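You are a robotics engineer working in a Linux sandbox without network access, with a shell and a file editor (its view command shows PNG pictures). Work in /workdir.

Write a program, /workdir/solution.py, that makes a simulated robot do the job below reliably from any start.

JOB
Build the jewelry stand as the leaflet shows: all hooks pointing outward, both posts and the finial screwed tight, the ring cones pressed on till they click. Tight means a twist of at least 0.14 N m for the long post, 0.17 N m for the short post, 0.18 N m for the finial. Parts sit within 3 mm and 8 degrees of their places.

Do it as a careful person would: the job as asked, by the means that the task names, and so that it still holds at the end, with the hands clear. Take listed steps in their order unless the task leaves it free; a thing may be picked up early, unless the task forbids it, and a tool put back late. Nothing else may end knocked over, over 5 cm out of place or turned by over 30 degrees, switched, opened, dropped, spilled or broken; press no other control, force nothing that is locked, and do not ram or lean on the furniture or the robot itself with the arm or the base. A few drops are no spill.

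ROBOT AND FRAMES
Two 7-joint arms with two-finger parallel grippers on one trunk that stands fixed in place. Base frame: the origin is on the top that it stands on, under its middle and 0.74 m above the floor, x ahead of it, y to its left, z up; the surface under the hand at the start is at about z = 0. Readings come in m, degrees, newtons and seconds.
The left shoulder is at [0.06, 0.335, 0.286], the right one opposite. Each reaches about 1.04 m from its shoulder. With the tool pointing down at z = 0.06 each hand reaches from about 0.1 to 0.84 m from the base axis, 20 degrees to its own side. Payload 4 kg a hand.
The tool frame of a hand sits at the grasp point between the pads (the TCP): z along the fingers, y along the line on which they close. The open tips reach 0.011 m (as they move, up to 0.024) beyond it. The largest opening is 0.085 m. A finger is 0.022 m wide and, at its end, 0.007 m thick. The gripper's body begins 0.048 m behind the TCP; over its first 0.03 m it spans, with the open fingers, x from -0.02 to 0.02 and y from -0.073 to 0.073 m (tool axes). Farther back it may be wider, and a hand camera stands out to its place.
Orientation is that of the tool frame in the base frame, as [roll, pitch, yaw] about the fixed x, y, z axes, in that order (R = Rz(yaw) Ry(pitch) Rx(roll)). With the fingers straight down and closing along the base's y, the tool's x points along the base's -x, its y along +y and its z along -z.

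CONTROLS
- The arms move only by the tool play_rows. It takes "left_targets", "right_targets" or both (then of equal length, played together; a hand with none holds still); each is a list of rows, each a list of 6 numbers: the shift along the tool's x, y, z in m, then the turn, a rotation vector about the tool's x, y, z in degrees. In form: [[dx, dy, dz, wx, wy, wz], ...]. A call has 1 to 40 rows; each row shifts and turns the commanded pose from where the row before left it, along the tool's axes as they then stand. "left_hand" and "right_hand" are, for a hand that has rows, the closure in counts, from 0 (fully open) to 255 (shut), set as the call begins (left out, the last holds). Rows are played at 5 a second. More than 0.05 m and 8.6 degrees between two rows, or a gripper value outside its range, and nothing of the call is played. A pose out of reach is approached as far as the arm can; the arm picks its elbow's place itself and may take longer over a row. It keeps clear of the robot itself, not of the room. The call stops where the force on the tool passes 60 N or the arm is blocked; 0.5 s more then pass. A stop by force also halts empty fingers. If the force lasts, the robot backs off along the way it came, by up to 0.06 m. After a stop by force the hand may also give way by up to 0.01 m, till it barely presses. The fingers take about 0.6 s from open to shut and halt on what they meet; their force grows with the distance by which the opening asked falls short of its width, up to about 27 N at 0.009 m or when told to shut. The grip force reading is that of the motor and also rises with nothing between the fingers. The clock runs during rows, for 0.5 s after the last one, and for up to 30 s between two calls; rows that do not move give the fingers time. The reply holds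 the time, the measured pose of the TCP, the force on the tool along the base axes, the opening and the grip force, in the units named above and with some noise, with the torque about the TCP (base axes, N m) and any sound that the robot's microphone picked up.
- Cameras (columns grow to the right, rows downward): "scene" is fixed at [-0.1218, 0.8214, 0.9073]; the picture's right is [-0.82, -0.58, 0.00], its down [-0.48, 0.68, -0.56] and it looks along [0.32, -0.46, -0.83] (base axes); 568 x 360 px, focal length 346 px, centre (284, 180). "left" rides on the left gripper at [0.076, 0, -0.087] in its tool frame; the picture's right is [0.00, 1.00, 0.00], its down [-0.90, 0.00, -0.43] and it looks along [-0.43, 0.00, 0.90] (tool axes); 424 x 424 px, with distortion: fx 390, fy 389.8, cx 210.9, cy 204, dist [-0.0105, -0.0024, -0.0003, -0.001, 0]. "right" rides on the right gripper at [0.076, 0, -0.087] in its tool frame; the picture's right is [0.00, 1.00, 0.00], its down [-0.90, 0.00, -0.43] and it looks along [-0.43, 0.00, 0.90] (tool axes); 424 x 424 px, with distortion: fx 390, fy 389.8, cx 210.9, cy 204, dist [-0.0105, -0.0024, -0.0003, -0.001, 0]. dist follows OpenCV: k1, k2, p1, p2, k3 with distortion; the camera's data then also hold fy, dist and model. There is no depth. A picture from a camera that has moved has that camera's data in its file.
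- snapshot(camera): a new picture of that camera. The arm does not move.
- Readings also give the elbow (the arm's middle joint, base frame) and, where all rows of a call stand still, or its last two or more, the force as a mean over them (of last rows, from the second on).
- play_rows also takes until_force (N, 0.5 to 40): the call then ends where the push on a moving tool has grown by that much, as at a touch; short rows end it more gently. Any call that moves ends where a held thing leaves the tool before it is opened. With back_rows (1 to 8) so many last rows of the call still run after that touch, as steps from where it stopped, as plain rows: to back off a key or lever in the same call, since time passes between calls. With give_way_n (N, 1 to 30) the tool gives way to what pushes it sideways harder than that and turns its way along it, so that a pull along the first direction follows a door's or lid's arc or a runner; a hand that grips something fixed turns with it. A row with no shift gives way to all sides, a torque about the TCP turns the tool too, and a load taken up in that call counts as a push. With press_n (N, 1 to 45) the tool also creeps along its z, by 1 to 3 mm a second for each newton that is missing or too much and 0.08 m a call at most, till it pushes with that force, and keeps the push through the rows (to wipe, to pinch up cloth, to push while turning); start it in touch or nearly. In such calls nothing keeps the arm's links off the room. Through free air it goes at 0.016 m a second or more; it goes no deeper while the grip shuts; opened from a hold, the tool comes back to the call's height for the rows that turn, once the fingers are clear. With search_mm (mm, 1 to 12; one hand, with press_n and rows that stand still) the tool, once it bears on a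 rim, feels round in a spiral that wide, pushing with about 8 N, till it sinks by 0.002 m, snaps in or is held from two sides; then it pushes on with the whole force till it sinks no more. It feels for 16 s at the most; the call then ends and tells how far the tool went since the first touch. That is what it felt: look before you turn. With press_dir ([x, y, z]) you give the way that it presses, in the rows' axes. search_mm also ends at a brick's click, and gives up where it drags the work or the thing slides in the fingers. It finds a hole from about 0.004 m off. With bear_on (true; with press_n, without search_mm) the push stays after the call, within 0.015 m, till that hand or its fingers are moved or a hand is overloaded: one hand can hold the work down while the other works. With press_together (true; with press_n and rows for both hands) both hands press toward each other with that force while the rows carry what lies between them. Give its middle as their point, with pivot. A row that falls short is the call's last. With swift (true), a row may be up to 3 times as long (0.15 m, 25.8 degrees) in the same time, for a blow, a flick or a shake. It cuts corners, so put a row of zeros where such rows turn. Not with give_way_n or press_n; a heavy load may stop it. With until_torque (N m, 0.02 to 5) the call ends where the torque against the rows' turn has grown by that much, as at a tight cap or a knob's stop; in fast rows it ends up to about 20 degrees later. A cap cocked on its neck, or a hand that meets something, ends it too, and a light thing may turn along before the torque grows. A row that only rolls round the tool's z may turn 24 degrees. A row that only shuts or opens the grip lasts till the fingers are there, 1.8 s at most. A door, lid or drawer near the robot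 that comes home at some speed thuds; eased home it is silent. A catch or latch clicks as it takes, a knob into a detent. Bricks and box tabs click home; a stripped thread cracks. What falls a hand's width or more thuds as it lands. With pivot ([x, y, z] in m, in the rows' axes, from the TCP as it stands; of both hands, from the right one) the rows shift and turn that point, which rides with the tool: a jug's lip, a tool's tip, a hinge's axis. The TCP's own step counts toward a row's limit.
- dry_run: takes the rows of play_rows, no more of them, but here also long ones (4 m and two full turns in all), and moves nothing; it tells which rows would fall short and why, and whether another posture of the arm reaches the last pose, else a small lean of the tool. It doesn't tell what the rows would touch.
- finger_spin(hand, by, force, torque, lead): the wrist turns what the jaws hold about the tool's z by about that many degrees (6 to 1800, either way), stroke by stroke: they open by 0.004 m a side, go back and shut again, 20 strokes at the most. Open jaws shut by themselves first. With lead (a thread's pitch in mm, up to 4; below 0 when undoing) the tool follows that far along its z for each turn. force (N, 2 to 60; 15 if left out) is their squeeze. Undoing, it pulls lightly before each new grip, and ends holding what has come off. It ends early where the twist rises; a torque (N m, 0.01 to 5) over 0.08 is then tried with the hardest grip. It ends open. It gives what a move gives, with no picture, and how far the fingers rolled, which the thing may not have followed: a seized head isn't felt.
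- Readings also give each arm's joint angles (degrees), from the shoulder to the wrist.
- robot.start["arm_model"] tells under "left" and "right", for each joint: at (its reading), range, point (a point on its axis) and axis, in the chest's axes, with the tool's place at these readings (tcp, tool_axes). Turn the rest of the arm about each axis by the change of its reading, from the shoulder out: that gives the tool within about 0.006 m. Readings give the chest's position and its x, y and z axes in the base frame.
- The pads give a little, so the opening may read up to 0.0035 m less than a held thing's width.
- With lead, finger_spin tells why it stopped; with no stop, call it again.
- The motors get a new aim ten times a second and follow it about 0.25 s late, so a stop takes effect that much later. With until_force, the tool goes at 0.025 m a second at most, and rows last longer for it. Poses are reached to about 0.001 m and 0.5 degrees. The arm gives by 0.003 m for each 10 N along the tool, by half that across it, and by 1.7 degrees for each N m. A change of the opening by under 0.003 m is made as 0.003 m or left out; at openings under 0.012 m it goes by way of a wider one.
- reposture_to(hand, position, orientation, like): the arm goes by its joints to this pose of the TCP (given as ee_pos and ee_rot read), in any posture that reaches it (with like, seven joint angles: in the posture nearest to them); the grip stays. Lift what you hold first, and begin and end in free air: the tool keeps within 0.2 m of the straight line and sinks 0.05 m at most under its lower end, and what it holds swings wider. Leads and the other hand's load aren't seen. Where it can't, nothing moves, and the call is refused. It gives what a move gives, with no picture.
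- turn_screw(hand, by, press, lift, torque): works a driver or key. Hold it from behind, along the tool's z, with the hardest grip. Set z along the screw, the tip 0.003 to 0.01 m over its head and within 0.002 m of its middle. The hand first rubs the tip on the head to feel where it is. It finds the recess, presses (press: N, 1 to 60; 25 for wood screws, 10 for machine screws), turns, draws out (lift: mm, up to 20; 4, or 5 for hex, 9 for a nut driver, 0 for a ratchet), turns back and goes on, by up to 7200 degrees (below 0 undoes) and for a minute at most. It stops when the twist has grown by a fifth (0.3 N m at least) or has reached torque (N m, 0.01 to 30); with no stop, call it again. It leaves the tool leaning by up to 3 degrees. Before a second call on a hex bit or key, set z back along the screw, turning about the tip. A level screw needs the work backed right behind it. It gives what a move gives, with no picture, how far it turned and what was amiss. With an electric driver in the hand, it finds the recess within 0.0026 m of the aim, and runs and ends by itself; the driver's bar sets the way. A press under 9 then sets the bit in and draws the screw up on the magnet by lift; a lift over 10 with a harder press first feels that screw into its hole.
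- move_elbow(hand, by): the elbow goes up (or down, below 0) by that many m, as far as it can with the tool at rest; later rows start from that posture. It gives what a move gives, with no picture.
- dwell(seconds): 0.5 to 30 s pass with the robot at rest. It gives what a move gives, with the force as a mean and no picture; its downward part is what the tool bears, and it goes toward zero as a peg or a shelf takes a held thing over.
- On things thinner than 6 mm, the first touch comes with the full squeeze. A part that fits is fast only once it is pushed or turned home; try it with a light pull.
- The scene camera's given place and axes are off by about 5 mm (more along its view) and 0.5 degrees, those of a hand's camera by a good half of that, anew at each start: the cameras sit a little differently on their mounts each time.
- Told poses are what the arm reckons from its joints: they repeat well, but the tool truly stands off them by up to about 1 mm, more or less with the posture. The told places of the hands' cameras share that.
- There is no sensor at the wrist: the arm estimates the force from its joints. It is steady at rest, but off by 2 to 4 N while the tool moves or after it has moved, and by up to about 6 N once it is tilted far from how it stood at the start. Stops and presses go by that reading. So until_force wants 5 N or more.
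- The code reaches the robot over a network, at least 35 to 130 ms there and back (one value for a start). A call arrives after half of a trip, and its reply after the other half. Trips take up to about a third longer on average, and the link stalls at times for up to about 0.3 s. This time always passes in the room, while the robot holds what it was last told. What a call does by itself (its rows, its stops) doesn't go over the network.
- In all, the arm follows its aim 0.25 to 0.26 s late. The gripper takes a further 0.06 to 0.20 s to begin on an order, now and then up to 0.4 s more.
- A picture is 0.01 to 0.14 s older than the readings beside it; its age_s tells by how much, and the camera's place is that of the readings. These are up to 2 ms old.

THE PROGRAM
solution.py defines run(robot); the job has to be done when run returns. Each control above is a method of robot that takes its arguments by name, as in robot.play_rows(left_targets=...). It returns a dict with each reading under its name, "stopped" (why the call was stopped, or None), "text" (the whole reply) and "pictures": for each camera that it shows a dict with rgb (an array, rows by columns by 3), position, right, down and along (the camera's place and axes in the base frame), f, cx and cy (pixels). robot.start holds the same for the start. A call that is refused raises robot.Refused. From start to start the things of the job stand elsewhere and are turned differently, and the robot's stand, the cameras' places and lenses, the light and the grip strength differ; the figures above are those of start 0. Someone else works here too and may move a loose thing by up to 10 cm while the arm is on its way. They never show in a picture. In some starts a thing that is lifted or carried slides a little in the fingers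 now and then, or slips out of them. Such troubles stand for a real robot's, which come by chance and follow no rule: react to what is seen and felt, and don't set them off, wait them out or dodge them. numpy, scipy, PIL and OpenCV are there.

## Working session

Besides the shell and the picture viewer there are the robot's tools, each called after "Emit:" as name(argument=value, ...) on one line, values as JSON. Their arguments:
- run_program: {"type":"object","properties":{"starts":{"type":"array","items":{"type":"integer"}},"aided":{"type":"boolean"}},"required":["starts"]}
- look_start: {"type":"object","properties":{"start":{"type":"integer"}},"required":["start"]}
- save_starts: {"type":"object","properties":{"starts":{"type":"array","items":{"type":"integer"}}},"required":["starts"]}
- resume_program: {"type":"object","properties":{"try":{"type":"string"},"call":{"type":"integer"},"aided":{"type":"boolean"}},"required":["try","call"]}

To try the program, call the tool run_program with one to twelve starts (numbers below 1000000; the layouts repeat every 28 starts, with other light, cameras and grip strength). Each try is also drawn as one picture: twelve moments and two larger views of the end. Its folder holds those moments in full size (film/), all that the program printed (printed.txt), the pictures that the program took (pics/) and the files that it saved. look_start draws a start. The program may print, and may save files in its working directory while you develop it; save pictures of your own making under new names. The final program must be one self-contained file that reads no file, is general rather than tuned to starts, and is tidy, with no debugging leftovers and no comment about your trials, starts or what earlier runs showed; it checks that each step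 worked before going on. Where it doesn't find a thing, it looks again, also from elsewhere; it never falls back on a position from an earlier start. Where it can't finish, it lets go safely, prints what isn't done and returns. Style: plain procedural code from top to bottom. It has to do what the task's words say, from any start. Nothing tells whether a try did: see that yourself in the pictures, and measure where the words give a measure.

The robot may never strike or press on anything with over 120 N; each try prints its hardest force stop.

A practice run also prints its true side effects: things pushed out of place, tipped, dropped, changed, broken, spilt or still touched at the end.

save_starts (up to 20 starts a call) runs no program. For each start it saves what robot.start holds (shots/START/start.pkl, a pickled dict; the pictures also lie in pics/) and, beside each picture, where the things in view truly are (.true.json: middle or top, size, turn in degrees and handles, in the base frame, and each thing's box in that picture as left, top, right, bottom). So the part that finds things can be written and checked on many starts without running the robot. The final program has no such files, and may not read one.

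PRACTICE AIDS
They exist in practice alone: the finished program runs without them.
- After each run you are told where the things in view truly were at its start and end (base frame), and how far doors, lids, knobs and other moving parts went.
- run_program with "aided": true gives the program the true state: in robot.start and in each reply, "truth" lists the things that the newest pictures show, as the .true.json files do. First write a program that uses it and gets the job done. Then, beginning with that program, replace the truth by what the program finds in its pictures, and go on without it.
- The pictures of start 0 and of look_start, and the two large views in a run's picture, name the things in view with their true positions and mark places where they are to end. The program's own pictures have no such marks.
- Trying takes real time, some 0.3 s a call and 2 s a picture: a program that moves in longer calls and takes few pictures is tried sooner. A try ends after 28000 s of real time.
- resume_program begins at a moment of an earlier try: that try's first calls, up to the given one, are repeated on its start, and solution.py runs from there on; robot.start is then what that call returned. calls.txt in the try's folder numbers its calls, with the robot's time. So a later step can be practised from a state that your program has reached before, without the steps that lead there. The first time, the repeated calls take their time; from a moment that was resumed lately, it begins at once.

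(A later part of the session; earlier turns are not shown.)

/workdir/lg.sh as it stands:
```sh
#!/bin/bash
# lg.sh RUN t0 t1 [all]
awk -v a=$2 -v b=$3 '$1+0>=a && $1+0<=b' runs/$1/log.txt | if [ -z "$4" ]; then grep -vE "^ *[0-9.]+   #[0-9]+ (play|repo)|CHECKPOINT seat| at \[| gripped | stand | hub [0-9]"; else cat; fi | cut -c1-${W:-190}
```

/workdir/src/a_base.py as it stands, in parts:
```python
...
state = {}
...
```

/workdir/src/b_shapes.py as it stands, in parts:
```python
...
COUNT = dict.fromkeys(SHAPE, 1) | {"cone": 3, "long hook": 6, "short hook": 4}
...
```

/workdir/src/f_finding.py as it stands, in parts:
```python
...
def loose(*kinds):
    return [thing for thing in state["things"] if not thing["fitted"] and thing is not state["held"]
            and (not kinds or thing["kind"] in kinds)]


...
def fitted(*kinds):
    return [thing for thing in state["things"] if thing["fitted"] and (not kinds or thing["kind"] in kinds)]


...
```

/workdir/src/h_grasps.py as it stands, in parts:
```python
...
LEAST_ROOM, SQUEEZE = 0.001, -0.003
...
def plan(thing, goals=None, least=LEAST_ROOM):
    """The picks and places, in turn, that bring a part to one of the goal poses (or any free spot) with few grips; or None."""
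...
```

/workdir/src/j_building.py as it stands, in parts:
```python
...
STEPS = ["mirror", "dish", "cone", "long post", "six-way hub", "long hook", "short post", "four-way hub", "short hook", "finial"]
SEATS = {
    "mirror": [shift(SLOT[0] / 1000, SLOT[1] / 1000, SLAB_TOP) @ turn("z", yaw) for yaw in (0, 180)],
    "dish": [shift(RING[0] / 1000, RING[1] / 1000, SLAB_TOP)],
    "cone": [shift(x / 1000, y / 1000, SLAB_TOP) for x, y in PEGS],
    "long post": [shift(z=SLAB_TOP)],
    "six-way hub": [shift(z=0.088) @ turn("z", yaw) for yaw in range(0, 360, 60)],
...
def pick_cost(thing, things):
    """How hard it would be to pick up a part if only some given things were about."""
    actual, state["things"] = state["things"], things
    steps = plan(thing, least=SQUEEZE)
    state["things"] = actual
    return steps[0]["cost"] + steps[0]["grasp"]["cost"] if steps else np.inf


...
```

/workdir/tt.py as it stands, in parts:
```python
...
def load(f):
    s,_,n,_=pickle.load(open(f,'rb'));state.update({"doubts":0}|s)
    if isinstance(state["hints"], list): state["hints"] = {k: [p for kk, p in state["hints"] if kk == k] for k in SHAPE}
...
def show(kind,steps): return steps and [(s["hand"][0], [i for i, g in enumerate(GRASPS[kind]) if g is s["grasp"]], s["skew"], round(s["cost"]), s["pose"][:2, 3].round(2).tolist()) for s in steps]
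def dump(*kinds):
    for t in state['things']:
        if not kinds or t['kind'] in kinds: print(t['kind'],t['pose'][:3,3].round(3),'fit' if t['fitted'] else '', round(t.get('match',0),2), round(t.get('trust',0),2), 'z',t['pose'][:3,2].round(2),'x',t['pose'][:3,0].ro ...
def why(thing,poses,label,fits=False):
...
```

```bash
cd /workdir && cat src/h_grasps.py
```

```text
# ---------------------------------------------------------------- grasps and plans

GAPE, SKEW_GAPE = 0.010, 0.018
HOVER = 0.06
REGRIP_COST = 600
LEAST_ROOM, SQUEEZE = 0.001, -0.003
OPEN_HAND = hand_shape(OPEN)


def grasps_at(tip, back, closing, width, fits, cost=0, gape=GAPE):
    """Both ways to take a part with the finger tips' middle at a point (in mm) and the hand lying back along a direction."""
    width, back = width / 1000, np.array(back, float)
    tools = [make_pose(np.array(tip) / 1000 + tip_reach(width) * back, np.array([np.cross(y, -back), y, -back]).T)
             for y in (np.array(closing, float), -np.array(closing, float))]
    return [{"tool": tool, "width": width, "fits": fits, "cost": cost, "gape": gape, "shape": hand_shape(width + gape),
             "may skew": False, "lengthwise": False} for tool in tools]


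def sin_cos(degrees):
    return np.sin(np.radians(degrees)), np.cos(np.radians(degrees))


def pad_dip(lean):
    """How far, in mm, a leaning pad's corner lies below the middle of its tip."""
    sin, cos = sin_cos(abs(lean))
    return 5.75 * sin + 5.3 * (1 - cos)


def grasps_from_above(height, width, yaws=(0,), gape=GAPE):
    found = []
    for lean in (0, 15, -15, 30, -30):
        sin, cos = sin_cos(lean)
        for yaw in yaws:
            axes = turn("z", yaw)[:3, :3]
            found += grasps_at(axes @ [6 * sin, 0, height + pad_dip(lean)], axes @ [-sin, 0, cos], axes[:, 1], width, True, 4 * abs(lean), gape)
    return found


def round_grasps(radius, height, tilt=90, most_slant=0):
    """From the top for fitting; aslant to stand the part up or to shift it."""
    found = grasps_at((0, 0, max(2.8, height - 2)), (0, 0, 1), (0, 1, 0), 2 * radius, True)
    for slant in (20, 38, 45, 52, 70, 130, 110, 90):
        sin, cos = sin_cos(slant)
        tip = (min(6, radius - 2.5 - pad_dip(90 - slant) + (tilt - 90) / 10), 0, max(height, pad_dip(slant) + 2.5))
        found += grasps_at(tip, (-sin, 0, cos), (0, 1, 0), 2 * radius, slant <= most_slant, 900 * (slant <= most_slant))
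    return [grasp | {"may skew": True} for grasp in found]


def side_grasps(kind, *places):
    """Where something lies close beside a round part, it is shifted by some other place, given by height and radius."""
    found, rest = [], RESTS[kind][1]
    for height, radius in places:
        along, _, above = 1000 * apply(rest, [0, 0, height / 1000])
        for lean in (0, 25, -25):
            sin, cos = sin_cos(lean)
            found += grasps_at((along, 0, max(above - 5, 2.5 + pad_dip(lean))), (sin, 0, cos), (0, 1, 0), 2 * radius, False, 500)
    return [grasp | {"tool": inverse(rest) @ grasp["tool"]} for grasp in found]


def end_grasps(kind):
    """Where there is no room beside a lying round part, it is shifted by its two ends."""
    rest, found = RESTS[kind][1], []
    along = 1000 * np.vstack(placed(SHAPE[kind], rest))[:, 0]
    for lean in (0, 20, -20, 35, -35):
        sin, cos = sin_cos(lean)
        tip = ((along.min() + along.max()) / 2, -7 * np.sign(lean), (1.5 if kind == "cone" else 4) + pad_dip(lean))
        found += grasps_at(tip, (0, sin, cos), (1, 0, 0), np.ptp(along), False, 400)
    return [grasp | {"tool": inverse(rest) @ grasp["tool"]} for grasp in found]


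def hook_grasps():
    """A lying hook is taken aslant by its block, clear of its rod, so that a quarter turn stands it up in the hand."""
    found = []
    for side in (1, -1):
        for slant in (45, 52, 38, 0, 20, -20, -45, 58, -58):
            sin, cos = sin_cos(slant)
            cost = 2 * abs(slant - 45) * (slant > 30) + 300 * (abs(slant) > 55)
            found += grasps_at((0, side * 2.8 * cos, 9.6 + 2.8 * sin), (0, side * cos, sin), (1, 0, 0), 14, 30 < slant < 55, cost)
        for slant in (0, 25, -25):
            sin, cos = sin_cos(slant)
            found += grasps_at((0, side * (pad_dip(slant) + 2), 2), (0, side * cos, sin), (1, 0, 0), 14, False, 250)
        for lean in (0, 25, -25, 45, -45, 58, -58):
            sin, cos = sin_cos(lean)
            found += grasps_at((-2 * sin, side * (pad_dip(lean) - 4), 3.1), (sin, side * cos, 0), (0, 0, 1), 29.8, False, 30 + 4 * max(0, abs(lean) - 25))
    for lean in (0, 20, -20, 45, -45):
        sin, cos = sin_cos(lean)
        found += grasps_at((-2 * sin, 0, 5 + pad_dip(lean)), (sin, 0, cos), (0, 1, 0), 14, True, abs(lean) + 4 * max(0, abs(lean) - 20))
    return found


def toppled_hook_grasps():
    """A hook may also lie on the back of its block, with its rod in the air."""
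    found = []
    for lean in (45, 35, 20, 0, -20, -45):
        sin, cos = sin_cos(lean)
        found += grasps_at((pad_dip(lean) - 4.5, 0, 9 - 4 * sin), (cos, 0, sin), (0, 1, 0), 14, lean > 30, 350 - lean)
    for side in (1, -1):
        sin, cos = sin_cos(45)
        found += grasps_at((1.3, 1.3 * side, 3.1), (cos, side * sin, 0), (0, 0, 1), 29.8, False, 300)
    return found


def mirror_grasps():
    """A mirror that has fallen over is taken aslant across its rim."""
    found = grasps_from_above(54, 8)
    for side in (1, -1):
        for slant in (45, 35, 55):
            sin, cos = sin_cos(slant)
            found += grasps_at((0, side * (pad_dip(slant) - 2.3), 50 - 6 * sin), (0, side * cos, sin), (1, 0, 0), 63.7, True, 300 + 4 * abs(slant - 45))
    return found


GRASPS = {
    "mirror": mirror_grasps(),
    "dish": grasps_from_above(10, 54.6),
    "cone": side_grasps("cone", (33, 10)) + end_grasps("cone") + round_grasps(12, 0, 101, 20),
    "long post": side_grasps("long post", (8, 12.4), (25, 12.4), (68, 12.4)) + round_grasps(12.4, 48),
    "short post": side_grasps("short post", (2, 12.4), (38, 12.4), (62, 3.9)) + end_grasps("short post") + round_grasps(12.4, 20),
    "finial": side_grasps("finial", (29, 9.9)) + end_grasps("finial") + round_grasps(13.3, 0),
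    "six-way hub": grasps_from_above(14, 26, (0, 30, 60, 90, 120, 150), 0.007),
    "four-way hub": grasps_from_above(14, 26, (0, 45, 90, 135), 0.007),
    "long hook": hook_grasps() + toppled_hook_grasps(),
    "short hook": hook_grasps() + toppled_hook_grasps(),
}


def backed(tools, grasp, height=HOVER):
    """The way to and from a grasp: straight up or, to get under the stand's hooks, along the fingers."""
    return tools @ shift(z=-1.7 * height) if grasp["lengthwise"] else raised(tools, height)


def alike(kind, pose, step=20):
    """The poses that a part cannot be told from."""
    if kind in ROUND and is_upright(pose):
        return [pose @ turn("z", yaw) for yaw in range(0, 360, step)]
    return [pose]


def skewed(thing, angle):
    """The pose that a lying part takes when jaws close on it askew."""
    pivot = shift(*(middle_of(thing) if thing["kind"] in HOOKS else apply(thing["pose"], GRASPS[thing["kind"]][-1]["tool"][:3, 3])))
    return pivot @ turn("z", angle) @ inverse(pivot) @ thing["pose"]


def free_spots(thing):
    """Roomy places on the table, near the part or near the slab, where a part can be put down for a new grip."""
    cells, points = grid(0.02, 0), obstacles(without=thing)
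    cells = cells[(inside(cells, state["edges"]) > 0.09) & (FEET.query(cells[:, :2])[0] > 0.19)]
    room, from_post = cKDTree(points[points[:, 2] < 0.15, :2]).query(cells[:, :2])[0], np.linalg.norm(cells - state["slab"]["pose"][:3, 3], axis=1)
    room[from_post < 0.18] = 0
    detour = np.linalg.norm(cells - middle_of(thing), axis=1) + from_post
    merit = np.where(room > (0.075 if "hub" in thing["kind"] or "long" in thing["kind"] else 0.05), np.minimum(room, 0.09) - 0.1 * detour, -9)
    left, right = [np.abs(np.linalg.norm(cells[:, :2] - SHOULDER[hand][:2], axis=1) - 0.46) < 0.22 for hand in HANDS]
    spots = []
    for zone in [left & right] * 8 + [left & ~right, right & ~left] * 5:
        if merit[zone].max(initial=-9) > -9:
            spots.append(cells[zone][np.argmax(merit[zone])])
            merit[np.linalg.norm(cells - spots[-1], axis=1) < 0.09] = -9
    return spots


def way_stations(thing):
    """The poses in which a part can rest between two grips, in groups of poses that are alike."""
    kind, stations = thing["kind"], []
    for spot in [] if thing["fitted"] else free_spots(thing):
        for rest in STEADY_RESTS[kind]:
            yaws = [0] if kind in ROUND and is_upright(rest) else range(0, 2 * PERIOD[kind] if "hub" in kind else 360, 30)
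            stations += [alike(kind, shift(*spot) @ turn("z", yaw) @ rest, 30) for yaw in yaws]
    return stations


def reach_costs(hand, grasp, poses):
    """For a grasp on a part at many poses: how awkward it is for the arm, and its postures there and above."""
    tools = poses @ grasp["tool"]
    costs, joints = np.full(len(tools), np.inf), np.zeros((len(tools), 2, 7))
    chosen = np.flatnonzero((tools[:, 2, 2] < -0.42) & (np.abs(tools[:, 2, 1]) < 0.56))
    chosen = chosen[floor_room(tools[chosen], grasp["shape"]) > 0.002]
    for failed_hand, failed in state["failed"]:
        if failed_hand == hand:
            chosen = chosen[np.abs((tools[chosen] - failed) * [1, 1, 1, 15]).max((1, 2), initial=0) > 0.25]
    if len(chosen):
        down, above = solve_arm(hand, tools[chosen]), solve_arm(hand, backed(tools[chosen], grasp))
        bend, roll, pitch, spin = np.abs(down[..., 3:]).transpose(2, 0, 1)
        awkward = 0.3 * (roll + spin) + 5 * np.maximum(25 - pitch, 0) + 2 * np.maximum(roll - 90, 0) + 8 * np.maximum(np.abs(bend - 92) - 43, 0)
        awkward += 10 * np.maximum(np.maximum(roll, spin) - 155, 0) + 15 * np.maximum(pitch - 103, 0)
        awkward += 1000 * np.abs(tools[chosen, 2, 1:2])
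        awkward = np.where(np.abs(above - down).max(2) < 40, awkward, np.inf)
        costs[chosen] = awkward.min(1)
        joints[chosen] = np.stack([down, above], 2)[np.arange(len(chosen)), awkward.argmin(1)]
    return costs, joints


def room_cost(hand, shape, joints, points, least):
    """What the lack of room at a grasp costs."""
    room = posture_clearance(hand, joints[0], shape, points)
    if room < least or posture_clearance(hand, joints[1], OPEN_HAND, points) < 0.003:
        return np.inf
    return 20000 * max(0, 0.008 - room) + 200000 * max(0, LEAST_ROOM - room)


def can_draw_out(kind, pose, grasp, shape, points):
    loaded = hand_shape(grasp["width"], placed(SHAPE[kind], inverse(grasp["tool"])))
    return all(clearance(backed(pose @ grasp["tool"], grasp, height), solids, points) > 0
               for height in np.linspace(0.006, HOVER, 8) for solids in (shape, loaded))


def cheapest_chain(costs, grasp_costs):
    """From costs by station and hold: the pairs of them that lead from the first station to the last, or None."""
    ahead, onward = [costs[-1] + grasp_costs], []
    for _ in range(3):
        onward.append((costs[1:-1] + ahead[-1]).min(1) + REGRIP_COST)
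        ahead.append(np.minimum(ahead[0], (costs[1:-1] + onward[-1][:, None]).min(0, initial=np.inf) + grasp_costs))
    chain, station = [], 0
    for level in (3, 2, 1, 0):
        hold = np.argmin(costs[station] + ahead[level])
        if np.isinf(costs[station, hold] + ahead[level][hold]):
            return None
        if ahead[0][hold] <= ahead[level][hold]:
            return chain + [(station, hold), (len(costs) - 1, hold)]
        chain += [(station, hold), (1 + np.argmin(costs[1:-1, hold] + onward[level - 1]), hold)]
        station = chain[-1][0]


def plan(thing, goals=None, least=LEAST_ROOM):
    """The picks and places, in turn, that bring a part to one of the goal poses (or any free spot) with few grips; or None."""
    kind, points = thing["kind"], {hand: with_other_arm(obstacles(without=thing), hand) for hand in HANDS}
    holds = [(hand, grasp) for hand in HANDS for grasp in GRASPS[kind]]
    if least == SQUEEZE:
        holds += [(hand, grasp | {"lengthwise": True, "cost": grasp["cost"] + 300, "may skew": grasp["may skew"] or kind in HOOKS, "fits": False})
                  for hand, grasp in holds]
    skews = (15, -15, 30, -30) if kind in ROUND + HOOKS and not is_upright(thing["pose"]) else ()
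    stations = [alike(kind, thing["pose"]) + [skewed(thing, angle) for angle in skews], *way_stations(thing)]
    stations.append([pose for goal in goals for pose in alike(kind, goal)] if goals else sum(stations[1:], []) or [thing["pose"]])
    poses, firsts = np.concatenate(stations), np.cumsum([0] + [len(station) for station in stations])
    if thing is state["held"]:
        holds.append((thing["hand"], thing["grasp"] | {"tool": inverse(thing["grip"]), "lengthwise": False}))
    costs, joints = [np.stack(table, 1) for table in zip(*[reach_costs(hand, grasp, poses) for hand, grasp in holds])]
    costs[firsts[-2]:, [bool(goals) and not grasp["fits"] for _, grasp in holds]] = np.inf
    costs[1:1 + len(skews)] += 200 + 10 * np.abs(skews).reshape(-1, 1) + [0 if grasp["may skew"] else np.inf for _, grasp in holds]
    costs[:firsts[1]] += [80 * (OTHER[hand] not in state["parked"]) for hand, _ in holds]
    costs += 60 * np.linalg.norm(poses[:, :3, 3] - thing["pose"][:3, 3], axis=1, keepdims=True)
    checked = np.zeros(costs.shape, bool)
    if thing is state["held"]:
        costs[:firsts[1]], costs[0, -1], checked[0, -1] = np.inf, 0, True
    while chain := cheapest_chain(np.minimum.reduceat(costs, firsts[:-1]), np.array([grasp["cost"] for _, grasp in holds])):
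        steps = [(firsts[station] + np.argmin(costs[firsts[station]:firsts[station + 1], hold]), hold) for station, hold in chain]
        if all(checked[step] for step in steps):
            return [{"hand": holds[hold][0], "grasp": holds[hold][1], "pose": poses[row], "joints": joints[row, hold, 1],
                     "skew": (0, *skews)[row] if row <= len(skews) else 0, "cost": costs[row, hold], "least": least} for row, hold in steps]
        for row, hold in steps:
            if not checked[row, hold]:
                hand, grasp = holds[hold]
                shape = hand_shape(grasp["width"] + GAPE + SKEW_GAPE) if 0 < row <= len(skews) else grasp["shape"]
                costs[row, hold] += room_cost(hand, shape, joints[row, hold], points[hand], least if row < firsts[1] else LEAST_ROOM)
                if grasp["lengthwise"] and not can_draw_out(kind, poses[row], grasp, shape, points[hand]):
                    costs[row, hold] = np.inf
                checked[row, hold] = True
    return None
```

```bash
cd /workdir && cat src/i_handling.py src/DEV.py src/T_a.py tt.py
```

```text
# ---------------------------------------------------------------- measuring from close by

def sight_of(view, thing):
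    """A sight of one part, without the edges that it shares with the stand's parts of the same colour."""
    colour = COLOUR[thing["kind"]]
    others = silhouette(view, solids_of([other for other in fitted() if other is not thing and (colour == "metal" or COLOUR[other["kind"]] == colour)]))
    own = cv2.dilate(silhouette(view, solids_of([thing])), disc(1))
    return view, colour if colour == "pink" else "sharp", SHAPE[thing["kind"]], view["free"] & (own | ~cv2.dilate(others, disc(3)))


def measure_grip(view):
    """Finds out how the held part sits between the fingers, and tells whether that is still as it was gripped."""
    held = state["held"]
    frame, sights = view["tool"] @ shift(z=tip_reach(view["width"]) - 0.007), [(view, "sharp", SHAPE[held["kind"]], view["free"])]
    if "hub" in held["kind"]:
        turned = best_fit(sights, [held["pose"] @ turn("z", angle) for angle in range(-24, 25, 4)], (0.3, 0.3, 0.3, 0.2, 0.2, 3), held["pose"])[0]
        held["pose"] = held["pose"] @ turn("z", heading((inverse(held["pose"]) @ turned)[:3, 0]))
    local, give = inverse(frame) @ held["pose"], 0.3 if held["kind"] == "mirror" else 1

    def slide(pose):
        return gap(inverse(frame) @ pose @ inverse(local), np.eye(4))

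    def merit(result):
        return result[1] - min(0.25, np.dot(slide(result[0]), [50, 0.012]))

    fits = [fit(sights, held["pose"], (0.4, 0.2, 0.4, 0.3, give, 0.3), frame, (4, 3, 2)),
            fit(sights, held["pose"], (0.6, 0.3, 0.6, give, 2 * give, give), frame, (8, 6, 4, 3, 2))]
    if max(fits, key=merit)[1] < 0.75:
        steps = np.linspace(-0.008, 0.008, 5)
        guesses = [frame @ shift(x, 0, z) @ turn("y", angle * give) @ local for x in steps for z in steps for angle in (0, 15, -15)]
        guesses += [raised(held["pose"], -sag) for sag in (0.012, 0.016, 0.02, 0.024)]
        slid = [fit(sights, guess, (1.5, 0.3, 1.5, give, 4 * give, give), frame, (7, 4, 3, 2)) for guess in guesses]
        fits += [result for result in slid if result[1] > 0.62]
    pose, match, _ = max(fits, key=merit)
    note("grip", held["kind"], match, (inverse(frame) @ pose @ inverse(local))[:3, 3], slide(pose)[1])
    if match < 0.5 or abs(view["width"] - held["width"]) > 0.0025:
        note("DOUBTFUL")
        return False
    distance, angle = slide(pose)
    held["pose"], held["grip"] = pose, inverse(view["tool"]) @ pose
    return distance < 0.0025 and angle < 6


def move_things(things, change):
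    for thing in things:
        thing["pose"] = change @ thing["pose"]


def level(change, near):
    """The level part of a change of pose, as it acts near a point."""
    return shift(*apply(change, near)[:2]) @ turn("z", heading(change[:3, 0])) @ shift(*-near[:2])


def tier(hub):
    """A fitted hub and the hooks on it."""
    return [hub] + fitted("long hook" if hub["kind"] == "six-way hub" else "short hook")


def fit_brass(view, things, change, near, play, *marble):
    """The change of pose that brings some of the stand's parts onto their edges in a view."""
    covers = [thing for thing in fitted("dish", "cone", "short hook") + [state["held"]] if thing]
    free = view["free"] & ~cv2.dilate(silhouette(view, solids_of(covers)), disc(4))
    solids = solids_of([thing for thing in things if thing["kind"] not in ("dish", "cone", "short hook")])
    rest = solids_of([thing for thing in fitted() if not any(thing is other for other in things)])
    mask = cv2.dilate(silhouette(view, placed(solids, change)), disc(1))
    sights = [(view, "brass", solids, free & (mask | ~cv2.dilate(silhouette(view, rest), disc(3))))]
    sights += [(view, "marble", outline, free & ~cv2.dilate(mask, disc(4))) for outline in marble]
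    return fit(sights, change, play, shift(*near), (14, 9, 5, 3, 2))


def about(point, degrees):
    return shift(*point) @ turn("z", degrees) @ shift(*-point)


def track_hub(view, guesses=range(-24, 25, 4)):
    """Finds out how far the top hub has turned on its post, and where that stands."""
    for hub in fitted("four-way hub") or fitted("six-way hub"):
        axis, sights = hub["pose"][:3, 3], [(view, "sharp", solids_of(tier(hub)), usable_pixels(view, []))]
        change, match, shown = best_fit(sights, [about(axis, angle) for angle in guesses], (0.5, 0.5, 0.2, 0.1, 0.1, 3), shift(*axis))
        note("hub", match, shown, apply(change, axis) - axis, heading(change[:3, 0]))
        if match > 0.45 and shown > 0.25:
            move_things(tier(hub), about(axis, heading(change[:3, 0])))
            move_things(fitted(), shift(*(apply(change, axis) - axis)[:2]))


def track_stand(view, near):
    """Brings the stand's pose, and the turn of its top hub, up to date with a view that shows a spot on it."""
    track_hub(view)
    change, match, _ = fit_brass(view, fitted(), np.eye(4), near, (3, 3, 0.3, 0.1, 0.1, 1), placed(SHAPE["slab"], state["slab"]["pose"]))
    note("stand", match, apply(change, near) - near, heading(change[:3, 0]))
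    if match < 0.35:
        state["stand lost"] = True
        raise Trouble("the stand does not look as expected")
    move_things(fitted(), level(change, near))
    track_hub(view, (0,))


# ---------------------------------------------------------------- taking and putting down

def avoid(step):
    state["failed"].append((step["hand"], step["pose"] @ step["grasp"]["tool"]))


def approach(step):
    """Takes the arm to the posture above a pick or a place; one that it cannot get to is not planned again."""
    try:
        use(step["hand"])
        travel(step["hand"], step["joints"])
    except Blocked:
        avoid(step)
        raise


def rise(hand, height=HOVER):
    tool = tool_pose(hand)
    move(hand, raised(tool, 0.016), raised(tool, height), step=0.012)


def back_out(pick):
    tool = tool_pose(pick["hand"])
    move(pick["hand"], backed(tool, pick["grasp"], 0.016), backed(tool, pick["grasp"]), step=0.012)


def spot_part(thing, view):
    """Makes sure that a part is where it was thought to be, and measures its pose."""
    kind = thing["kind"]
    if thing["fitted"]:
        return track_stand(view, thing["pose"][:3, 3])
    update_things(view)
    if thing["kind"] != kind or not any(other is thing for other in loose()):
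        raise Trouble(f"the {kind} is not where it was")
    thing["pose"], match, shown = fit_loose(kind, thing["pose"], (4, 4, 0.3, 0.2, 0.2, 6), (view, usable_pixels(view, fitted())))
    note("spot", kind, match, shown, thing["pose"][:3, 3])
    if match < (0.45 if thing["trust"] == CERTAIN else 0.62) or shown < 0.4:
        forget(thing)
        examine(kind, middle_of(thing))
        raise Trouble(f"the {kind} does not look as expected")


def grip(thing, pick):
    """Looks at a part from close by and closes the jaws on it. After two tries in vain, each further one is made from another side."""
    hand, grasp, kind = pick["hand"], pick["grasp"], thing["kind"]
    approach(pick)
    open_jaws(hand)
    state["doubts"] += 1
    if state["doubts"] > 2:
        avoid(pick)
    spot_part(thing, look(hand))
    poses = [pose @ turn("z", yaw) for pose in alike(kind, skewed(thing, pick["skew"]), 1) for yaw in range(0, 360, PERIOD[kind])]
    pose = min(poses, key=lambda option: gap(option, pick["pose"])[1])
    distance, angle = gap(pose, pick["pose"])
    if distance > 0.012 or angle > 12:
        raise Trouble(f"the {kind} lies otherwise than expected")
    tool, width = pose @ grasp["tool"], grasp["width"] + grasp["gape"] + SKEW_GAPE * bool(pick["skew"])
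    if clearance(tool, hand_shape(width), with_other_arm(obstacles(without=thing), hand)) < pick["least"] - 0.0015:
        avoid(pick)
        raise Trouble(f"there is no room to grip the {kind}")
    if grasp["lengthwise"]:
        set_jaws(hand, width)
    move(hand, backed(tool, grasp, 0.05), backed(tool, grasp, 0.03), width=width, step=0.007)
    if not move(hand, tool, step=0.004, until_force=10)["stopped"] and gap(tool, tool_pose(hand))[0] < 0.003:
        set_jaws(hand, 0)
    note("gripped", opening(hand), grasp["width"], apply(inverse(tool), tool_pose(hand)[:3, 3]))
    if not -0.005 < opening(hand) - grasp["width"] < 0.002:
        set_jaws(hand, width)
        back_out(pick)
        avoid(pick)
        thing["trust"] = 0.3
        raise Trouble(f"the {kind} was not gripped well")
    state["doubts"] = 0
    offset = apply(inverse(tool_pose(hand)), tool[:3, 3]) * [1, 0, 1]
    thing.update(hand=hand, grasp=grasp, grip=shift(*offset) @ inverse(grasp["tool"]), width=opening(hand))


def take(thing, pick):
    grip(thing, pick)
    state["held"], state["last"], thing["fitted"] = thing, thing, False
    back_out(pick)


def let_go(thing, height=HOVER):
    """Opens the jaws a little and lifts the hand clear of a part."""
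    state["held"], thing["trust"] = None, 0.3
    if opening(thing["hand"]) < thing["width"] + 0.004:
        set_jaws(thing["hand"], thing["width"] + thing["grasp"]["gape"])
    rise(thing["hand"], height)


def put_down(place):
    """Sets the held part on the table. A hook does not roll, so its pose is then well known."""
    held = state["held"]
    approach(place)
    as_gripped = measure_grip(look(held["hand"]))
    tool = place["pose"] @ inverse(held["grip"])
    stopped = move(held["hand"], raised(tool, 0.04), raised(tool, 0.004), step=0.005, until_force=8)["stopped"]
    if not stopped:
        move(held["hand"], raised(tool, -0.0005), step=0.001, until_force=6)
    held["pose"] = place["pose"]
    let_go(held)
    if as_gripped and not stopped and held["kind"] in HOOKS:
        held["trust"] = CERTAIN


def put_down_here():
    """Lowers the held part till it touches what is under it, and lets it go."""
    held = state["held"]
    tool = tool_pose(held["hand"])
    move(held["hand"], raised(tool, -tool[2, 3]), step=0.003, until_force=7)
    held["pose"] = tool_pose(held["hand"]) @ held["grip"]
    let_go(held)


def room_at(spots, points):
    return (np.linalg.norm(spots[:, None, :2] - points[:, :2], axis=2) - points[:, 3]).min(1)


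def strokes(thing):
    """Where the finger tips could start and end to push a part to a roomier place, the best first."""
    skin, points, found = apply(thing["pose"], SKIN[thing["kind"]]), obstacles(without=thing), []
    for floor in (0, SLAB_TOP + 0.002)[:1 + (skin[:, 2].max() > SLAB_TOP + 0.012)]:
        in_way = points[np.abs(points[:, 2] - floor - 0.02) < 0.02]
        needed = min(0.015, room_at(middle_of(thing)[None], in_way)[0] - 0.002)
        for bearing in range(0, 360, 20):
            frame = shift(*middle_of(thing)[:2], floor) @ turn("z", bearing)
            local = apply(inverse(frame), skin)
            lane = local[(np.abs(local[:, 1]) < 0.014) & (local[:, 2] > 0.005), 0]
            for length in (0.05, 0.09) if len(lane) else ():
                path = apply(frame, np.linspace(0.012, length, 8)[:, None] * [1, 0, 0])
                from_post = np.linalg.norm([middle_of(thing)[:2], path[-1, :2]] - state["slab"]["pose"][:2, 3], axis=1)
                if room_at(path, in_way).min() > needed and inside(path, state["edges"]).min() > 0.08 and from_post[1] > min(from_post[0], 0.13):
                    merit = min(0.08, room_at(path[-1:], points[points[:, 2] < 0.15])[0]) - 0.1 * length
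                    found.append((merit, apply(frame, [[lane.min() - 0.018, 0, 0], [length - 0.015, 0, 0]])))
    return [ends for _, ends in sorted(found, key=lambda stroke: -stroke[0])]


def plan_shove(thing):
    """A hand, its posture at the outset and the poses by which its shut fingers get behind a part and push it; or None."""
    shape, own = hand_shape(0), balls(apply(thing["pose"], SKIN[thing["kind"]]), 0.002)
    points = {hand: with_other_arm(obstacles(without=thing), hand) for hand in HANDS}
    tips = [turn("z", yaw) @ turn("y", 180 - lean) @ turn("z", roll) @ shift(z=-tip_reach(0))
            for lean in (0, 25, 45, 62, 75) for yaw in range(0, 360, 30) for roll in range(0, 360, 90 if lean else 360)]
    tips = [raised(tool, 0.0025 - apply(tool, np.vstack(pads(0)))[:, 2].min()) for tool in tips]
    for start, end in strokes(thing)[:24]:
        for tool in tips:
            path = [shift(*start) @ tool @ shift(z=-back) for back in (0.08, 0.04, 0.02, 0)] + [shift(*spot) @ tool for spot in np.linspace(start, end, 5)[1:]]
            for hand in HANDS:
                for series in solve_arm(hand, np.array(path), 10).transpose(1, 0, 2):
                    if (np.abs(np.diff(series, axis=0)).max() < 25 and all(clearance(pose, shape, own) > 0 for pose in path[:4])
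                            and all(posture_clearance(hand, joints, shape, points[hand]) > 0.0015 for joints in series[::-1])):
                        return hand, series[0], path
    return None


def shove(thing, hand, joints, path):
    use(hand)
    set_jaws(hand, 0)
    travel(hand, joints)
    if not move(hand, path[3], step=0.005, until_force=7)["stopped"]:
        move(hand, path[-1], step=0.005, until_force=6)
    move(hand, path[3], path[0], step=0.012)
    thing["pose"] = path[-1] @ inverse(path[3]) @ thing["pose"]
    forget(thing)


# ======== development only
import pickle, time, traceback
LOG = open("log.txt", "w")
def log(*a):
    with np.printoptions(precision=4, suppress=True, linewidth=200):
        print("%7.1f" % state["reading"]["time"], *a, file=LOG, flush=True)
_call, _look = call, look
NCALL = [0]
def call(control, **arguments):
    NCALL[0] += 1
    try:
        r = _call(control, **arguments)
    except Blocked as e:
        NCALL[0] -= 1
        log("  REFUSED", control, np.round(arguments.get("position", 0), 3), np.round(arguments.get("like", 0)), "from", np.round(state["reading"].get(str(arguments.get("hand")) + "_joint angles", 0)), e)
        raise
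    except Trouble as e:
        log("  #%d DROP" % NCALL[0], control, [l for l in state["reading"]["text"].split("\n") if "stopped" in l or "heard" in l or "width" in l or "ee_pos" in l])
        raise
    h = arguments.get("hand") or ("left" if "left_targets" in arguments else "right")
    o = {k: v for k, v in arguments.items() if not k.endswith("targets") and k not in ("position", "orientation", "like", "hand")}
    extra = [l for l in r["text"].split("\n") if l and not l.startswith(("time", "left_", "right_", "chest")) and "joints allow" not in l]
    extra = [l.replace("the commanded pose now lies on the row's line, as far along as the tool got", "").replace("the force on the tool changed by as much as was asked", "FORCE") for l in extra]
    o = {k.replace("until_", "u").replace("left_", "").replace("right_", ""): v for k, v in o.items() if k != "press_dir"}
    dq = np.abs(np.array(r[h + "_joint angles"]) - arguments["like"]).max().round() if "like" in arguments else ""
    log("  #%d" % NCALL[0], control[:6], h[0], o or "", r[h + "_ee_pos"], "F", r[h + "_ft_force"], "w", r[h + "_gripper_width"], dq, extra or "")
    return r
NPIC = [0]
def look(hand):
    NCALL[0] += 1
    r = state["robot"].snapshot(camera=hand)
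    p = r["pictures"][hand]
    NPIC[0] += 1
    state["truth"] = r.get("truth")
    log("  #%d" % NCALL[0], "picture", NPIC[0], hand)
    pickle.dump({"hand": hand, "picture": p, "width": opening(hand), "truth": r.get("truth"),
                 "state": {k: state[k] for k in ("table tint", "mount", "mount error", "things", "held")}}, open("v%03d.pkl" % NPIC[0], "wb"))
    view, held = make_view(hand, p, opening(hand)), state["held"]
    if held:
        held["pose"] = view["tool"] @ held["grip"]
    return view | {"n": NPIC[0]}
def note(*a):
    log(*[round(float(x), 4) if isinstance(x, (float, np.floating)) else np.array(x) if isinstance(x, tuple) else x for x in a])
def checkpoint(name, **extra):
    log("CHECKPOINT", name, NCALL[0])
    pickle.dump(({k: v for k, v in state.items() if k != "robot"}, extra, NCALL[0], NPIC[0]), open("c%04d.pkl" % NCALL[0], "wb"))
def restore(robot, path):
    s, extra, NCALL[0], NPIC[0] = pickle.load(open(path, "rb"))
    state.update({"examined": [], "failed": [], "doubts": 0, "heard": "", "last": None, "stand lost": False, "sweeps": 0, "rest": {hand: np.array([np.sign(SHOULDER[hand][1]) * 60, 0, 0, 70, 0, 100, 0]) for hand in HANDS}} | s, robot=robot)
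    if isinstance(state["hints"], list): state["hints"] = {k: [s for kk, s in state["hints"] if kk == k] for k in SHAPE}
    return extra
RESUME = None
def run(robot):
    t0, left = time.time(), []
    try:
        if RESUME:
            restore(robot, RESUME)
        else:
            survey(begin(robot))
            note("FOUND", {k: n for k in SHAPE for n in [sum(t["kind"] == k for t in state["things"])] if n != COUNT[k]})
        while True:
            try:
                build()
                note("HUBS", [misalignment(h) for h in fitted("six-way hub", "four-way hub")])
                break
            except Trouble as e:
                kind = (unfinished() or ["look"])[0]
                log("GAVE UP", e)
                left.append(kind)
                break
        checkpoint("leave")
        leave()
    except Exception:
        log(traceback.format_exc())
        left.append("CRASH")
    checkpoint("end")
    print(left, round(state["reading"]["time"]), round(time.time() - t0))
exec(open('dv.py').read())
def note(*a):
    if os.environ.get('V'): print(*a)
def checkpoint(*a,**k): pass
def load(f):
    s,_,n,_=pickle.load(open(f,'rb'));state.update({"doubts":0}|s)
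    if isinstance(state["hints"], list): state["hints"] = {k: [p for kk, p in state["hints"] if kk == k] for k in SHAPE}
def last(run): return sorted(glob.glob(f'runs/{run}/c*.pkl'))[-1]
def show(kind,steps): return steps and [(s["hand"][0], [i for i, g in enumerate(GRASPS[kind]) if g is s["grasp"]], s["skew"], round(s["cost"]), s["pose"][:2, 3].round(2).tolist()) for s in steps]
def dump(*kinds):
    for t in state['things']:
        if not kinds or t['kind'] in kinds: print(t['kind'],t['pose'][:3,3].round(3),'fit' if t['fitted'] else '', round(t.get('match',0),2), round(t.get('trust',0),2), 'z',t['pose'][:3,2].round(2),'x',t['pose'][:3,0].round(2))
def why(thing,poses,label,fits=False):
    pts={h:with_other_arm(obstacles(without=thing),h) for h in HANDS}
    for h in HANDS:
        out=[]
        for i,g in enumerate(GRASPS[thing['kind']]):
            if fits and not g['fits']: continue
            c,j=reach_costs(h,g,np.array(poses))
            for k in np.flatnonzero(np.isfinite(c)):
                out.append((i,round(c[k]),round(1000*posture_clearance(h,j[k,0],g['shape'],pts[h])),round(1000*posture_clearance(h,j[k,1],OPEN_HAND,pts[h]))))
        print(label,h,sorted(out,key=lambda o:-min(o[2],o[3]))[:8])
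```

View /workdir/runs/039_start1018/film.png

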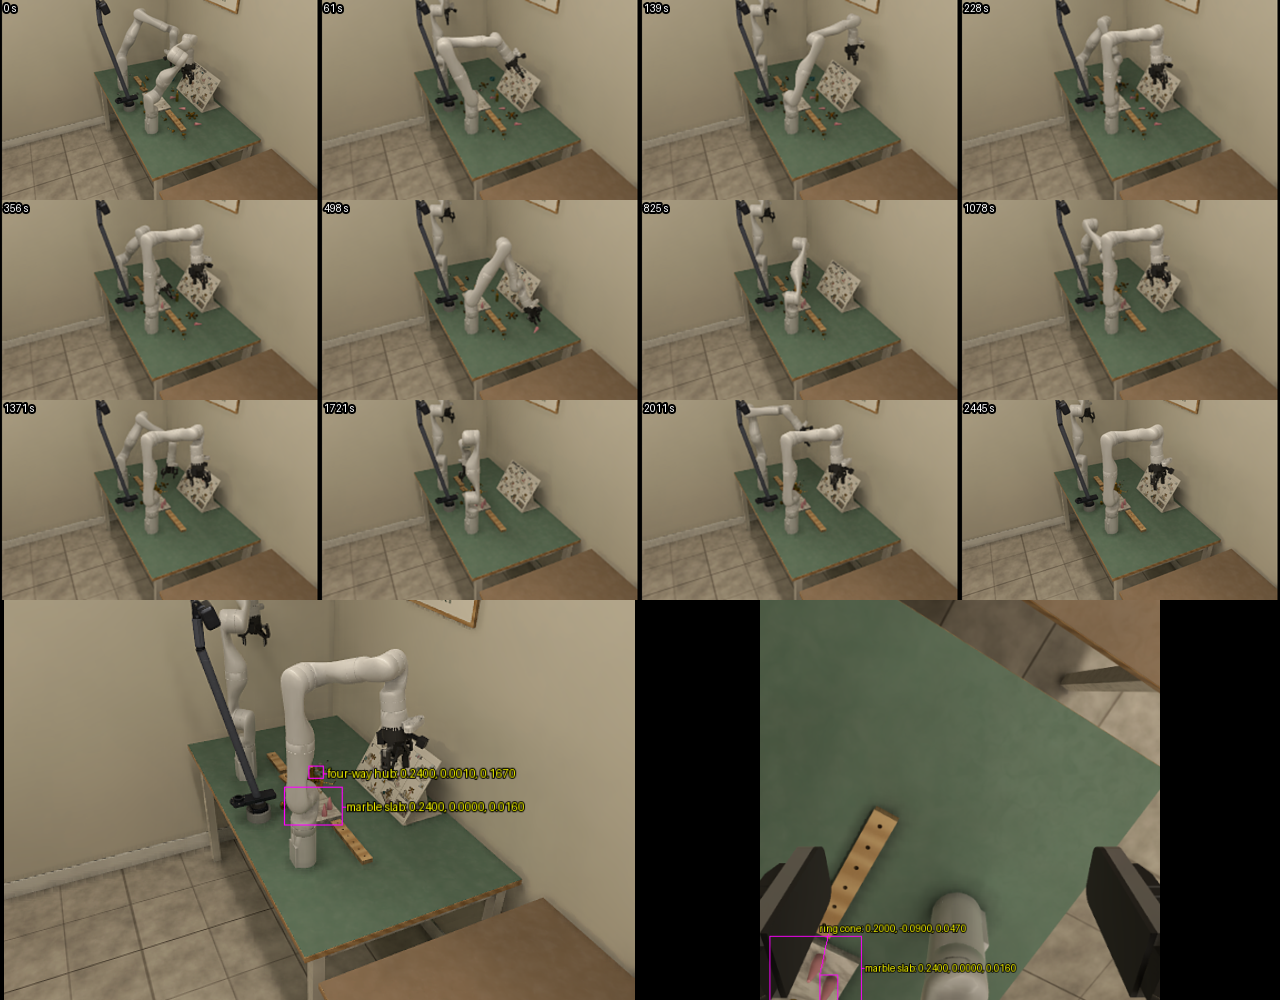

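```bash
cd /workdir && W=230 ./lg.sh 039_start1018 2065 2103 all; ls runs/039_start1018/c*.pkl | head -5; cat > t70.py <<'E'
exec(open('tt.py').read())
import sys
run=sys.argv[1]
fs=sorted(glob.glob(f'runs/{run}/c*.pkl'))
load(fs[0]); dump('finial','slab')
th=loose('finial')[0]; slab=state['slab']['pose']
kinds = STEPS[:STEPS.index(th["kind"])]
stand = [{"kind": kind, "pose": slab @ seat, "fitted": True} for kind in kinds for seat in SEATS[kind][:COUNT[kind]]]
print(pick_cost(th,fitted()+stand),pick_cost(th,fitted()),pick_cost(th,state['things']))
actual=state['things']
for name,things in (('later',fitted()+stand),('bare',fitted()),('now',actual)):
    state['things']=things
    print(name,show('finial',plan(th,least=SQUEEZE)),show('finial',plan(th)))
    why(th,[th['pose']],name)
E
python t70.py 039_start1018; python t70.py 032_start66
```

```text
 2065.4   #789 repost r  [0.0917, 0.0467, 0.2036] F [1.6, -0.1, 1.9] w 0.0847 4.0 
 2065.4   #790 picture 149 right
 2065.4 TROUBLE there was no way to fit a finial
 2065.4 CHECKPOINT finial 790
 2065.4 SQUEEZE finial 99.5836
 2083.2   #791 repost r  [0.1503, 0.1636, 0.2954] F [0.7, -0.7, -0.6] w 0.0847 1.0 
 2086.1   #792 repost r  [0.131, 0.1018, 0.0963] F [0.3, 1.2, 0.7] w 0.0847 1.0 
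 2086.1   #793 picture 150 right
 2086.1 spot finial 0.9042 1.0 [0.1112 0.0072 0.0135]
 2088.2   #794 play_r r {'hand': 146} [0.131, 0.1019, 0.0966] F [0.5, 1.3, 0.9] w 0.0364  
 2089.2   #795 play_r r {'hand': 146} [0.1299, 0.0972, 0.093] F [1.5, 1.6, 1.2] w 0.0364  ['right hand out of reach, approached as far as the arm can: row 2 (row 2: the arm would meet the other arm; short by 0.005 m and 0.0 degree
 2090.0   #796 play_r r {'uforce': 10} [0.1298, 0.0975, 0.0919] F [2.2, 1.6, 1.3] w 0.0364  ['right hand out of reach, approached as far as the arm can: row 1 (row 1: the arm would meet the other arm; short by 0.004 m and 0.0 degr
 2090.0 gripped 0.0364 0.0266 [ 0.0002  0.0006 -0.0953]
 2090.8   #797 play_r r {'hand': 146} [0.1298, 0.0975, 0.092] F [2.3, 1.4, 1.2] w 0.0364  
 2092.7   #798 play_r r  [0.1382, 0.1351, 0.1309] F [-0.7, -0.4, -1.7] w 0.0364  ['right hand out of reach, approached as far as the arm can: row 6 (row 6: joint 6 at its end (1 is at the shoulder); short by 0.005 m and 0.0 degree
 2092.7 TROUBLE the finial was not gripped well
 2092.7 CHECKPOINT finial 798
 2097.7   #799 repost r  [0.1492, 0.0903, 0.2235] F [-0.3, 1.1, -0.2] w 0.0364 1.0 
 2101.3   #800 repost r  [0.1443, -0.0082, 0.2035] F [0.7, 0.2, 1.0] w 0.0364 1.0 
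 2102.6   #801 play_r r {'hand': 0} [0.1442, -0.0088, 0.2036] F [0.9, 0.4, 0.6] w 0.0851  
 2102.6   #802 picture 151 right
 2102.6 TROUBLE there was no way to fit a finial
 2102.6 CHECKPOINT finial 802
runs/039_start1018/c0052.pkl
runs/039_start1018/c0060.pkl
runs/039_start1018/c0062.pkl
runs/039_start1018/c0071.pkl
runs/039_start1018/c0079.pkl
slab [0.24 0.   0.  ] fit 0 0 z [0. 0. 1.] x [-0. -1.  0.]
finial [0.11  0.008 0.013]  0.86 1.04 z [ 0.2   0.98 -0.  ] x [-0. -0. -1.]
431.8082956270416 389.3936164778011 401.83206129473865
later [('r', [], 0, 132, [0.11, 0.01]), ('r', [], 0, 31, [0.35, -0.28])] None
later left [(6, 85, -8, -9), (0, 58, -13, -4), (1, 125, -13, -4), (9, 111, -20, 2), (7, 72, -25, -18), (32, 50, -25, -16), (33, 128, -25, -16), (30, 5, -26, -9)]
later right [(23, 1, 5, -6), (25, 1, -5, -6), (3, 1, -8, -5), (6, 43, -8, -9), (1, 7, -13, -4), (9, 53, -20, 2), (27, 1, -24, -6), (7, 45, -25, -18)]
bare [('r', [], 0, 89, [0.11, 0.01]), ('r', [], 0, 23, [0.34, 0.24])] [('l', [11], 0, 17, [0.11, 0.01]), ('l', [11], 0, 23, [0.34, 0.23])]
bare left [(14, 131, 21, 25), (10, 55, 22, 20), (11, 17, 22, 20), (15, 15, 6, 25), (7, 72, -2, 21), (6, 85, -5, 7), (0, 58, -9, 4), (1, 125, -9, 4)]
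bare right [(14, 83, 21, 25), (10, 54, 22, 20), (11, 24, 22, 20), (3, 1, 18, 11), (15, 21, 6, 25), (23, 1, 8, -1), (7, 45, -2, 21), (25, 1, 7, -2)]
now [('r', [], 0, 102, [0.11, 0.01]), ('r', [], 0, 23, [0.33, -0.24])] [('l', [11], 0, 17, [0.11, 0.01]), ('l', [11], 0, 22, [0.32, 0.27])]
now left [(14, 131, 21, 25), (10, 55, 22, 20), (11, 17, 22, 20), (15, 15, 6, 25), (7, 72, -2, 21), (6, 85, -5, 7), (0, 58, -9, 4), (1, 125, -9, 4)]
now right [(14, 83, 21, 25), (10, 54, 22, 20), (11, 24, 22, 20), (3, 1, 18, 11), (15, 21, 6, 25), (23, 1, 0, -1), (7, 45, -2, 21), (25, 1, 7, -2)]
slab [ 0.24  -0.001  0.   ] fit 0 0 z [0. 0. 1.] x [ 0. -1.  0.]
finial [0.111 0.006 0.013]  0.87 1.02 z [ 0.24  0.97 -0.  ] x [-0. -0. -1.]
inf 355.20629362367407 355.20629362367407
later None None
later left [(6, 84, -10, -10), (0, 57, -12, -6), (1, 100, -12, -6), (9, 109, -20, 2), (7, 69, -25, -17), (32, 49, -25, -18), (33, 104, -25, -18), (28, 5, -27, -15)]
later right [(23, 1, 1, -6), (25, 1, -7, -6), (3, 1, -10, -5), (6, 44, -10, -10), (1, 9, -12, -6), (9, 53, -20, 2), (27, 1, -24, -5), (7, 47, -25, -17)]
bare [('r', [27], -15, 355, [0.11, 0.01]), ('r', [27], 0, 20, [0.4, 0.09])] [('r', [27], -15, 355, [0.11, 0.01]), ('r', [27], 0, 20, [0.4, 0.09])]
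bare left [(10, 54, 6, 20), (11, 16, 6, 20), (14, 129, 6, 25), (15, 14, 6, 25), (7, 69, -2, 21), (6, 84, -3, 9), (0, 57, -9, 4), (1, 100, -9, 4)]
bare right [(3, 1, 7, 11), (10, 55, 6, 20), (11, 24, 6, 20), (14, 91, 6, 25), (15, 22, 6, 25), (7, 47, -2, 21), (23, 1, 1, -2), (6, 44, -3, 9)]
now [('r', [27], -15, 355, [0.11, 0.01]), ('r', [27], 0, 23, [0.33, -0.24])] [('r', [27], -15, 355, [0.11, 0.01]), ('r', [27], 0, 23, [0.33, -0.24])]
now left [(10, 54, 6, 20), (11, 16, 6, 20), (14, 129, 6, 25), (15, 14, 6, 25), (7, 69, -2, 21), (6, 84, -3, 9), (0, 57, -9, 4), (1, 100, -9, 4)]
now right [(3, 1, 7, 11), (10, 55, 6, 20), (11, 24, 6, 20), (14, 91, 6, 25), (15, 22, 6, 25), (7, 47, -2, 21), (23, 1, 0, -2), (6, 44, -3, 9)]
```

```bash
cd /workdir && grep -l "would meet" runs/0[23]*/log.txt | wc -l; grep -ho "the arm would meet [a-z ]*" runs/0[23]*/log.txt | sort | uniq -c; grep -c REFUSED runs/03*/log.txt | grep -v ":0"; grep -H "meet the other arm" runs/0[23]*/log.txt | cut -c1-170 | head; grep -n "HAND_BODY =" -A4 src/b_shapes.py; cat dv.py | head -30
```

```text
4
      2 the arm would meet the other arm
      4 the arm would meet the robot
runs/030_start23/log.txt:5
runs/030_start24/log.txt:5
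runs/030_start26/log.txt:27
runs/030_start27/log.txt:9
runs/030_start46/log.txt:11
runs/030_start47/log.txt:61
runs/030_start48/log.txt:10
runs/030_start53/log.txt:3
runs/031_start56/log.txt:4
runs/031_start57/log.txt:30
runs/031_start58/log.txt:4
runs/031_start59/log.txt:18
runs/031_start60/log.txt:36
runs/031_start61/log.txt:5
runs/031_start62/log.txt:42
runs/031_start63/log.txt:3
runs/031_start75/log.txt:78
runs/031_start76/log.txt:4
runs/032_start64/log.txt:6
runs/032_start66/log.txt:14
runs/032_start67/log.txt:17
runs/032_start68/log.txt:15
runs/032_start69/log.txt:5
runs/032_start70/log.txt:6
runs/032_start71/log.txt:2
runs/032_start72/log.txt:14
runs/032_start73/log.txt:6
runs/032_start74/log.txt:2
runs/032_start77/log.txt:9
runs/039_start1004/log.txt:5
runs/039_start1009/log.txt:3
runs/039_start1012/log.txt:15
runs/039_start1016/log.txt:8
runs/039_start1018/log.txt:35
runs/039_start1019/log.txt:7
runs/039_start1039/log.txt:6
runs/039_start1057/log.txt:7
runs/039_start1065/log.txt:2
runs/039_start1071/log.txt:3
runs/039_start1073/log.txt:4
runs/039_start65/log.txt:15
runs/039_start1018/log.txt: 2089.2   #795 play_r r {'hand': 146} [0.1299, 0.0972, 0.093] F [1.5, 1.6, 1.2] w 0.0364  ['right hand out of reach, approached as far as the a
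runs/039_start1018/log.txt: 2090.0   #796 play_r r {'uforce': 10} [0.1298, 0.0975, 0.0919] F [2.2, 1.6, 1.3] w 0.0364  ['right hand out of reach, approached as far as the
129:HAND_BODY = [block(-20, 20, -74, 74, -105, -48), block(-38, 38, -38, 38, -140, -85), block(20, 100, -18, 18, -125, -86),
130-             block(-57, -20, -25, 25, -128, -86), block(-46, 81, -46, 46, -178, -136), block(-46, 46, -46, 46, -350, -178)]
import pickle,glob,time,sys,json,os
for f in sorted(glob.glob('/workdir/src/[a-z]_*.py')): exec(compile(open(f).read(),f,'exec'))
from mont import mont
from truth import truth
np.set_printoptions(precision=4,suppress=True,linewidth=170)
def rpose(g,h): return make_pose(g[h+'_ee_pos'],Rotation.from_euler('xyz',g[h+'_ee_rot'],degrees=True).as_matrix())
def fresh():
    state.clear();state.update({'slab':None,'held':None,'table tint':{},'mount':{},'mount error':{}})
def told(p): return make_pose(p['position'],Rotation.from_matrix(np.array([p['right'],p['down'],p['along']]).T).as_matrix())
def old(path):
    r=pickle.load(open(path,'rb'));h=list(r['pictures'])[0];p=r['pictures'][h];g=r['reading']
    state['mount'].setdefault(h,inverse(rpose(g,h))@told(p))
    v=make_view(h,p,g[h+'_gripper_width']);v['truth']=r.get('truth');return v
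def bgr(v,z=1,g=.7): return cv2.resize((255*(v['rgb'][...,::-1]/255)**g).astype(np.uint8),None,fx=z,fy=z,interpolation=cv2.INTER_CUBIC)
def draw(im,v,solids,z=1,col=(0,0,255),free=None):
    for p in ((contour(v,solids,v['free'] if free is None else free)[1]+.5)*z-.5).round().astype(int): cv2.circle(im,tuple(map(int,p)),0,col,1)
def classes(v):
    im=np.zeros(v['rgb'].shape,np.float32)
    for k,c in dict(table=(0,70,0),brass=(0,200,255),wood=(30,70,150),pink=(255,0,255),teal=(255,200,0),metal=(120,0,0),pale=(120,120,120)).items(): im+=v[k][...,None]*c
    return (im*(0.4+0.6*v['free'][...,None])).clip(0,255).astype(np.uint8)
fresh()
NAMES={'marble slab':'slab','earring dish':'dish','two-sided mirror':'mirror','ring cone':'cone'}
def loadv(run,n,cal=None,restore=False):
    d=pickle.load(open(f'{run}/v{n:03d}.pkl','rb'))
    if restore: state.update(d['state']);state['slab']=next((t for t in state['things'] if t['kind']=='slab'),None)
    v=make_view(d['hand'],d['picture'],d['width']);v['truth']=d['truth'];v['n']=n;return v
def alltruth(run):
    T={}
    for f in sorted(glob.glob(run+'/v*.pkl')):
        for t in (pickle.load(open(f,'rb'))['truth'] or {'things':[]}): T[(t['name'],tuple(t['centre']))]=t
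```

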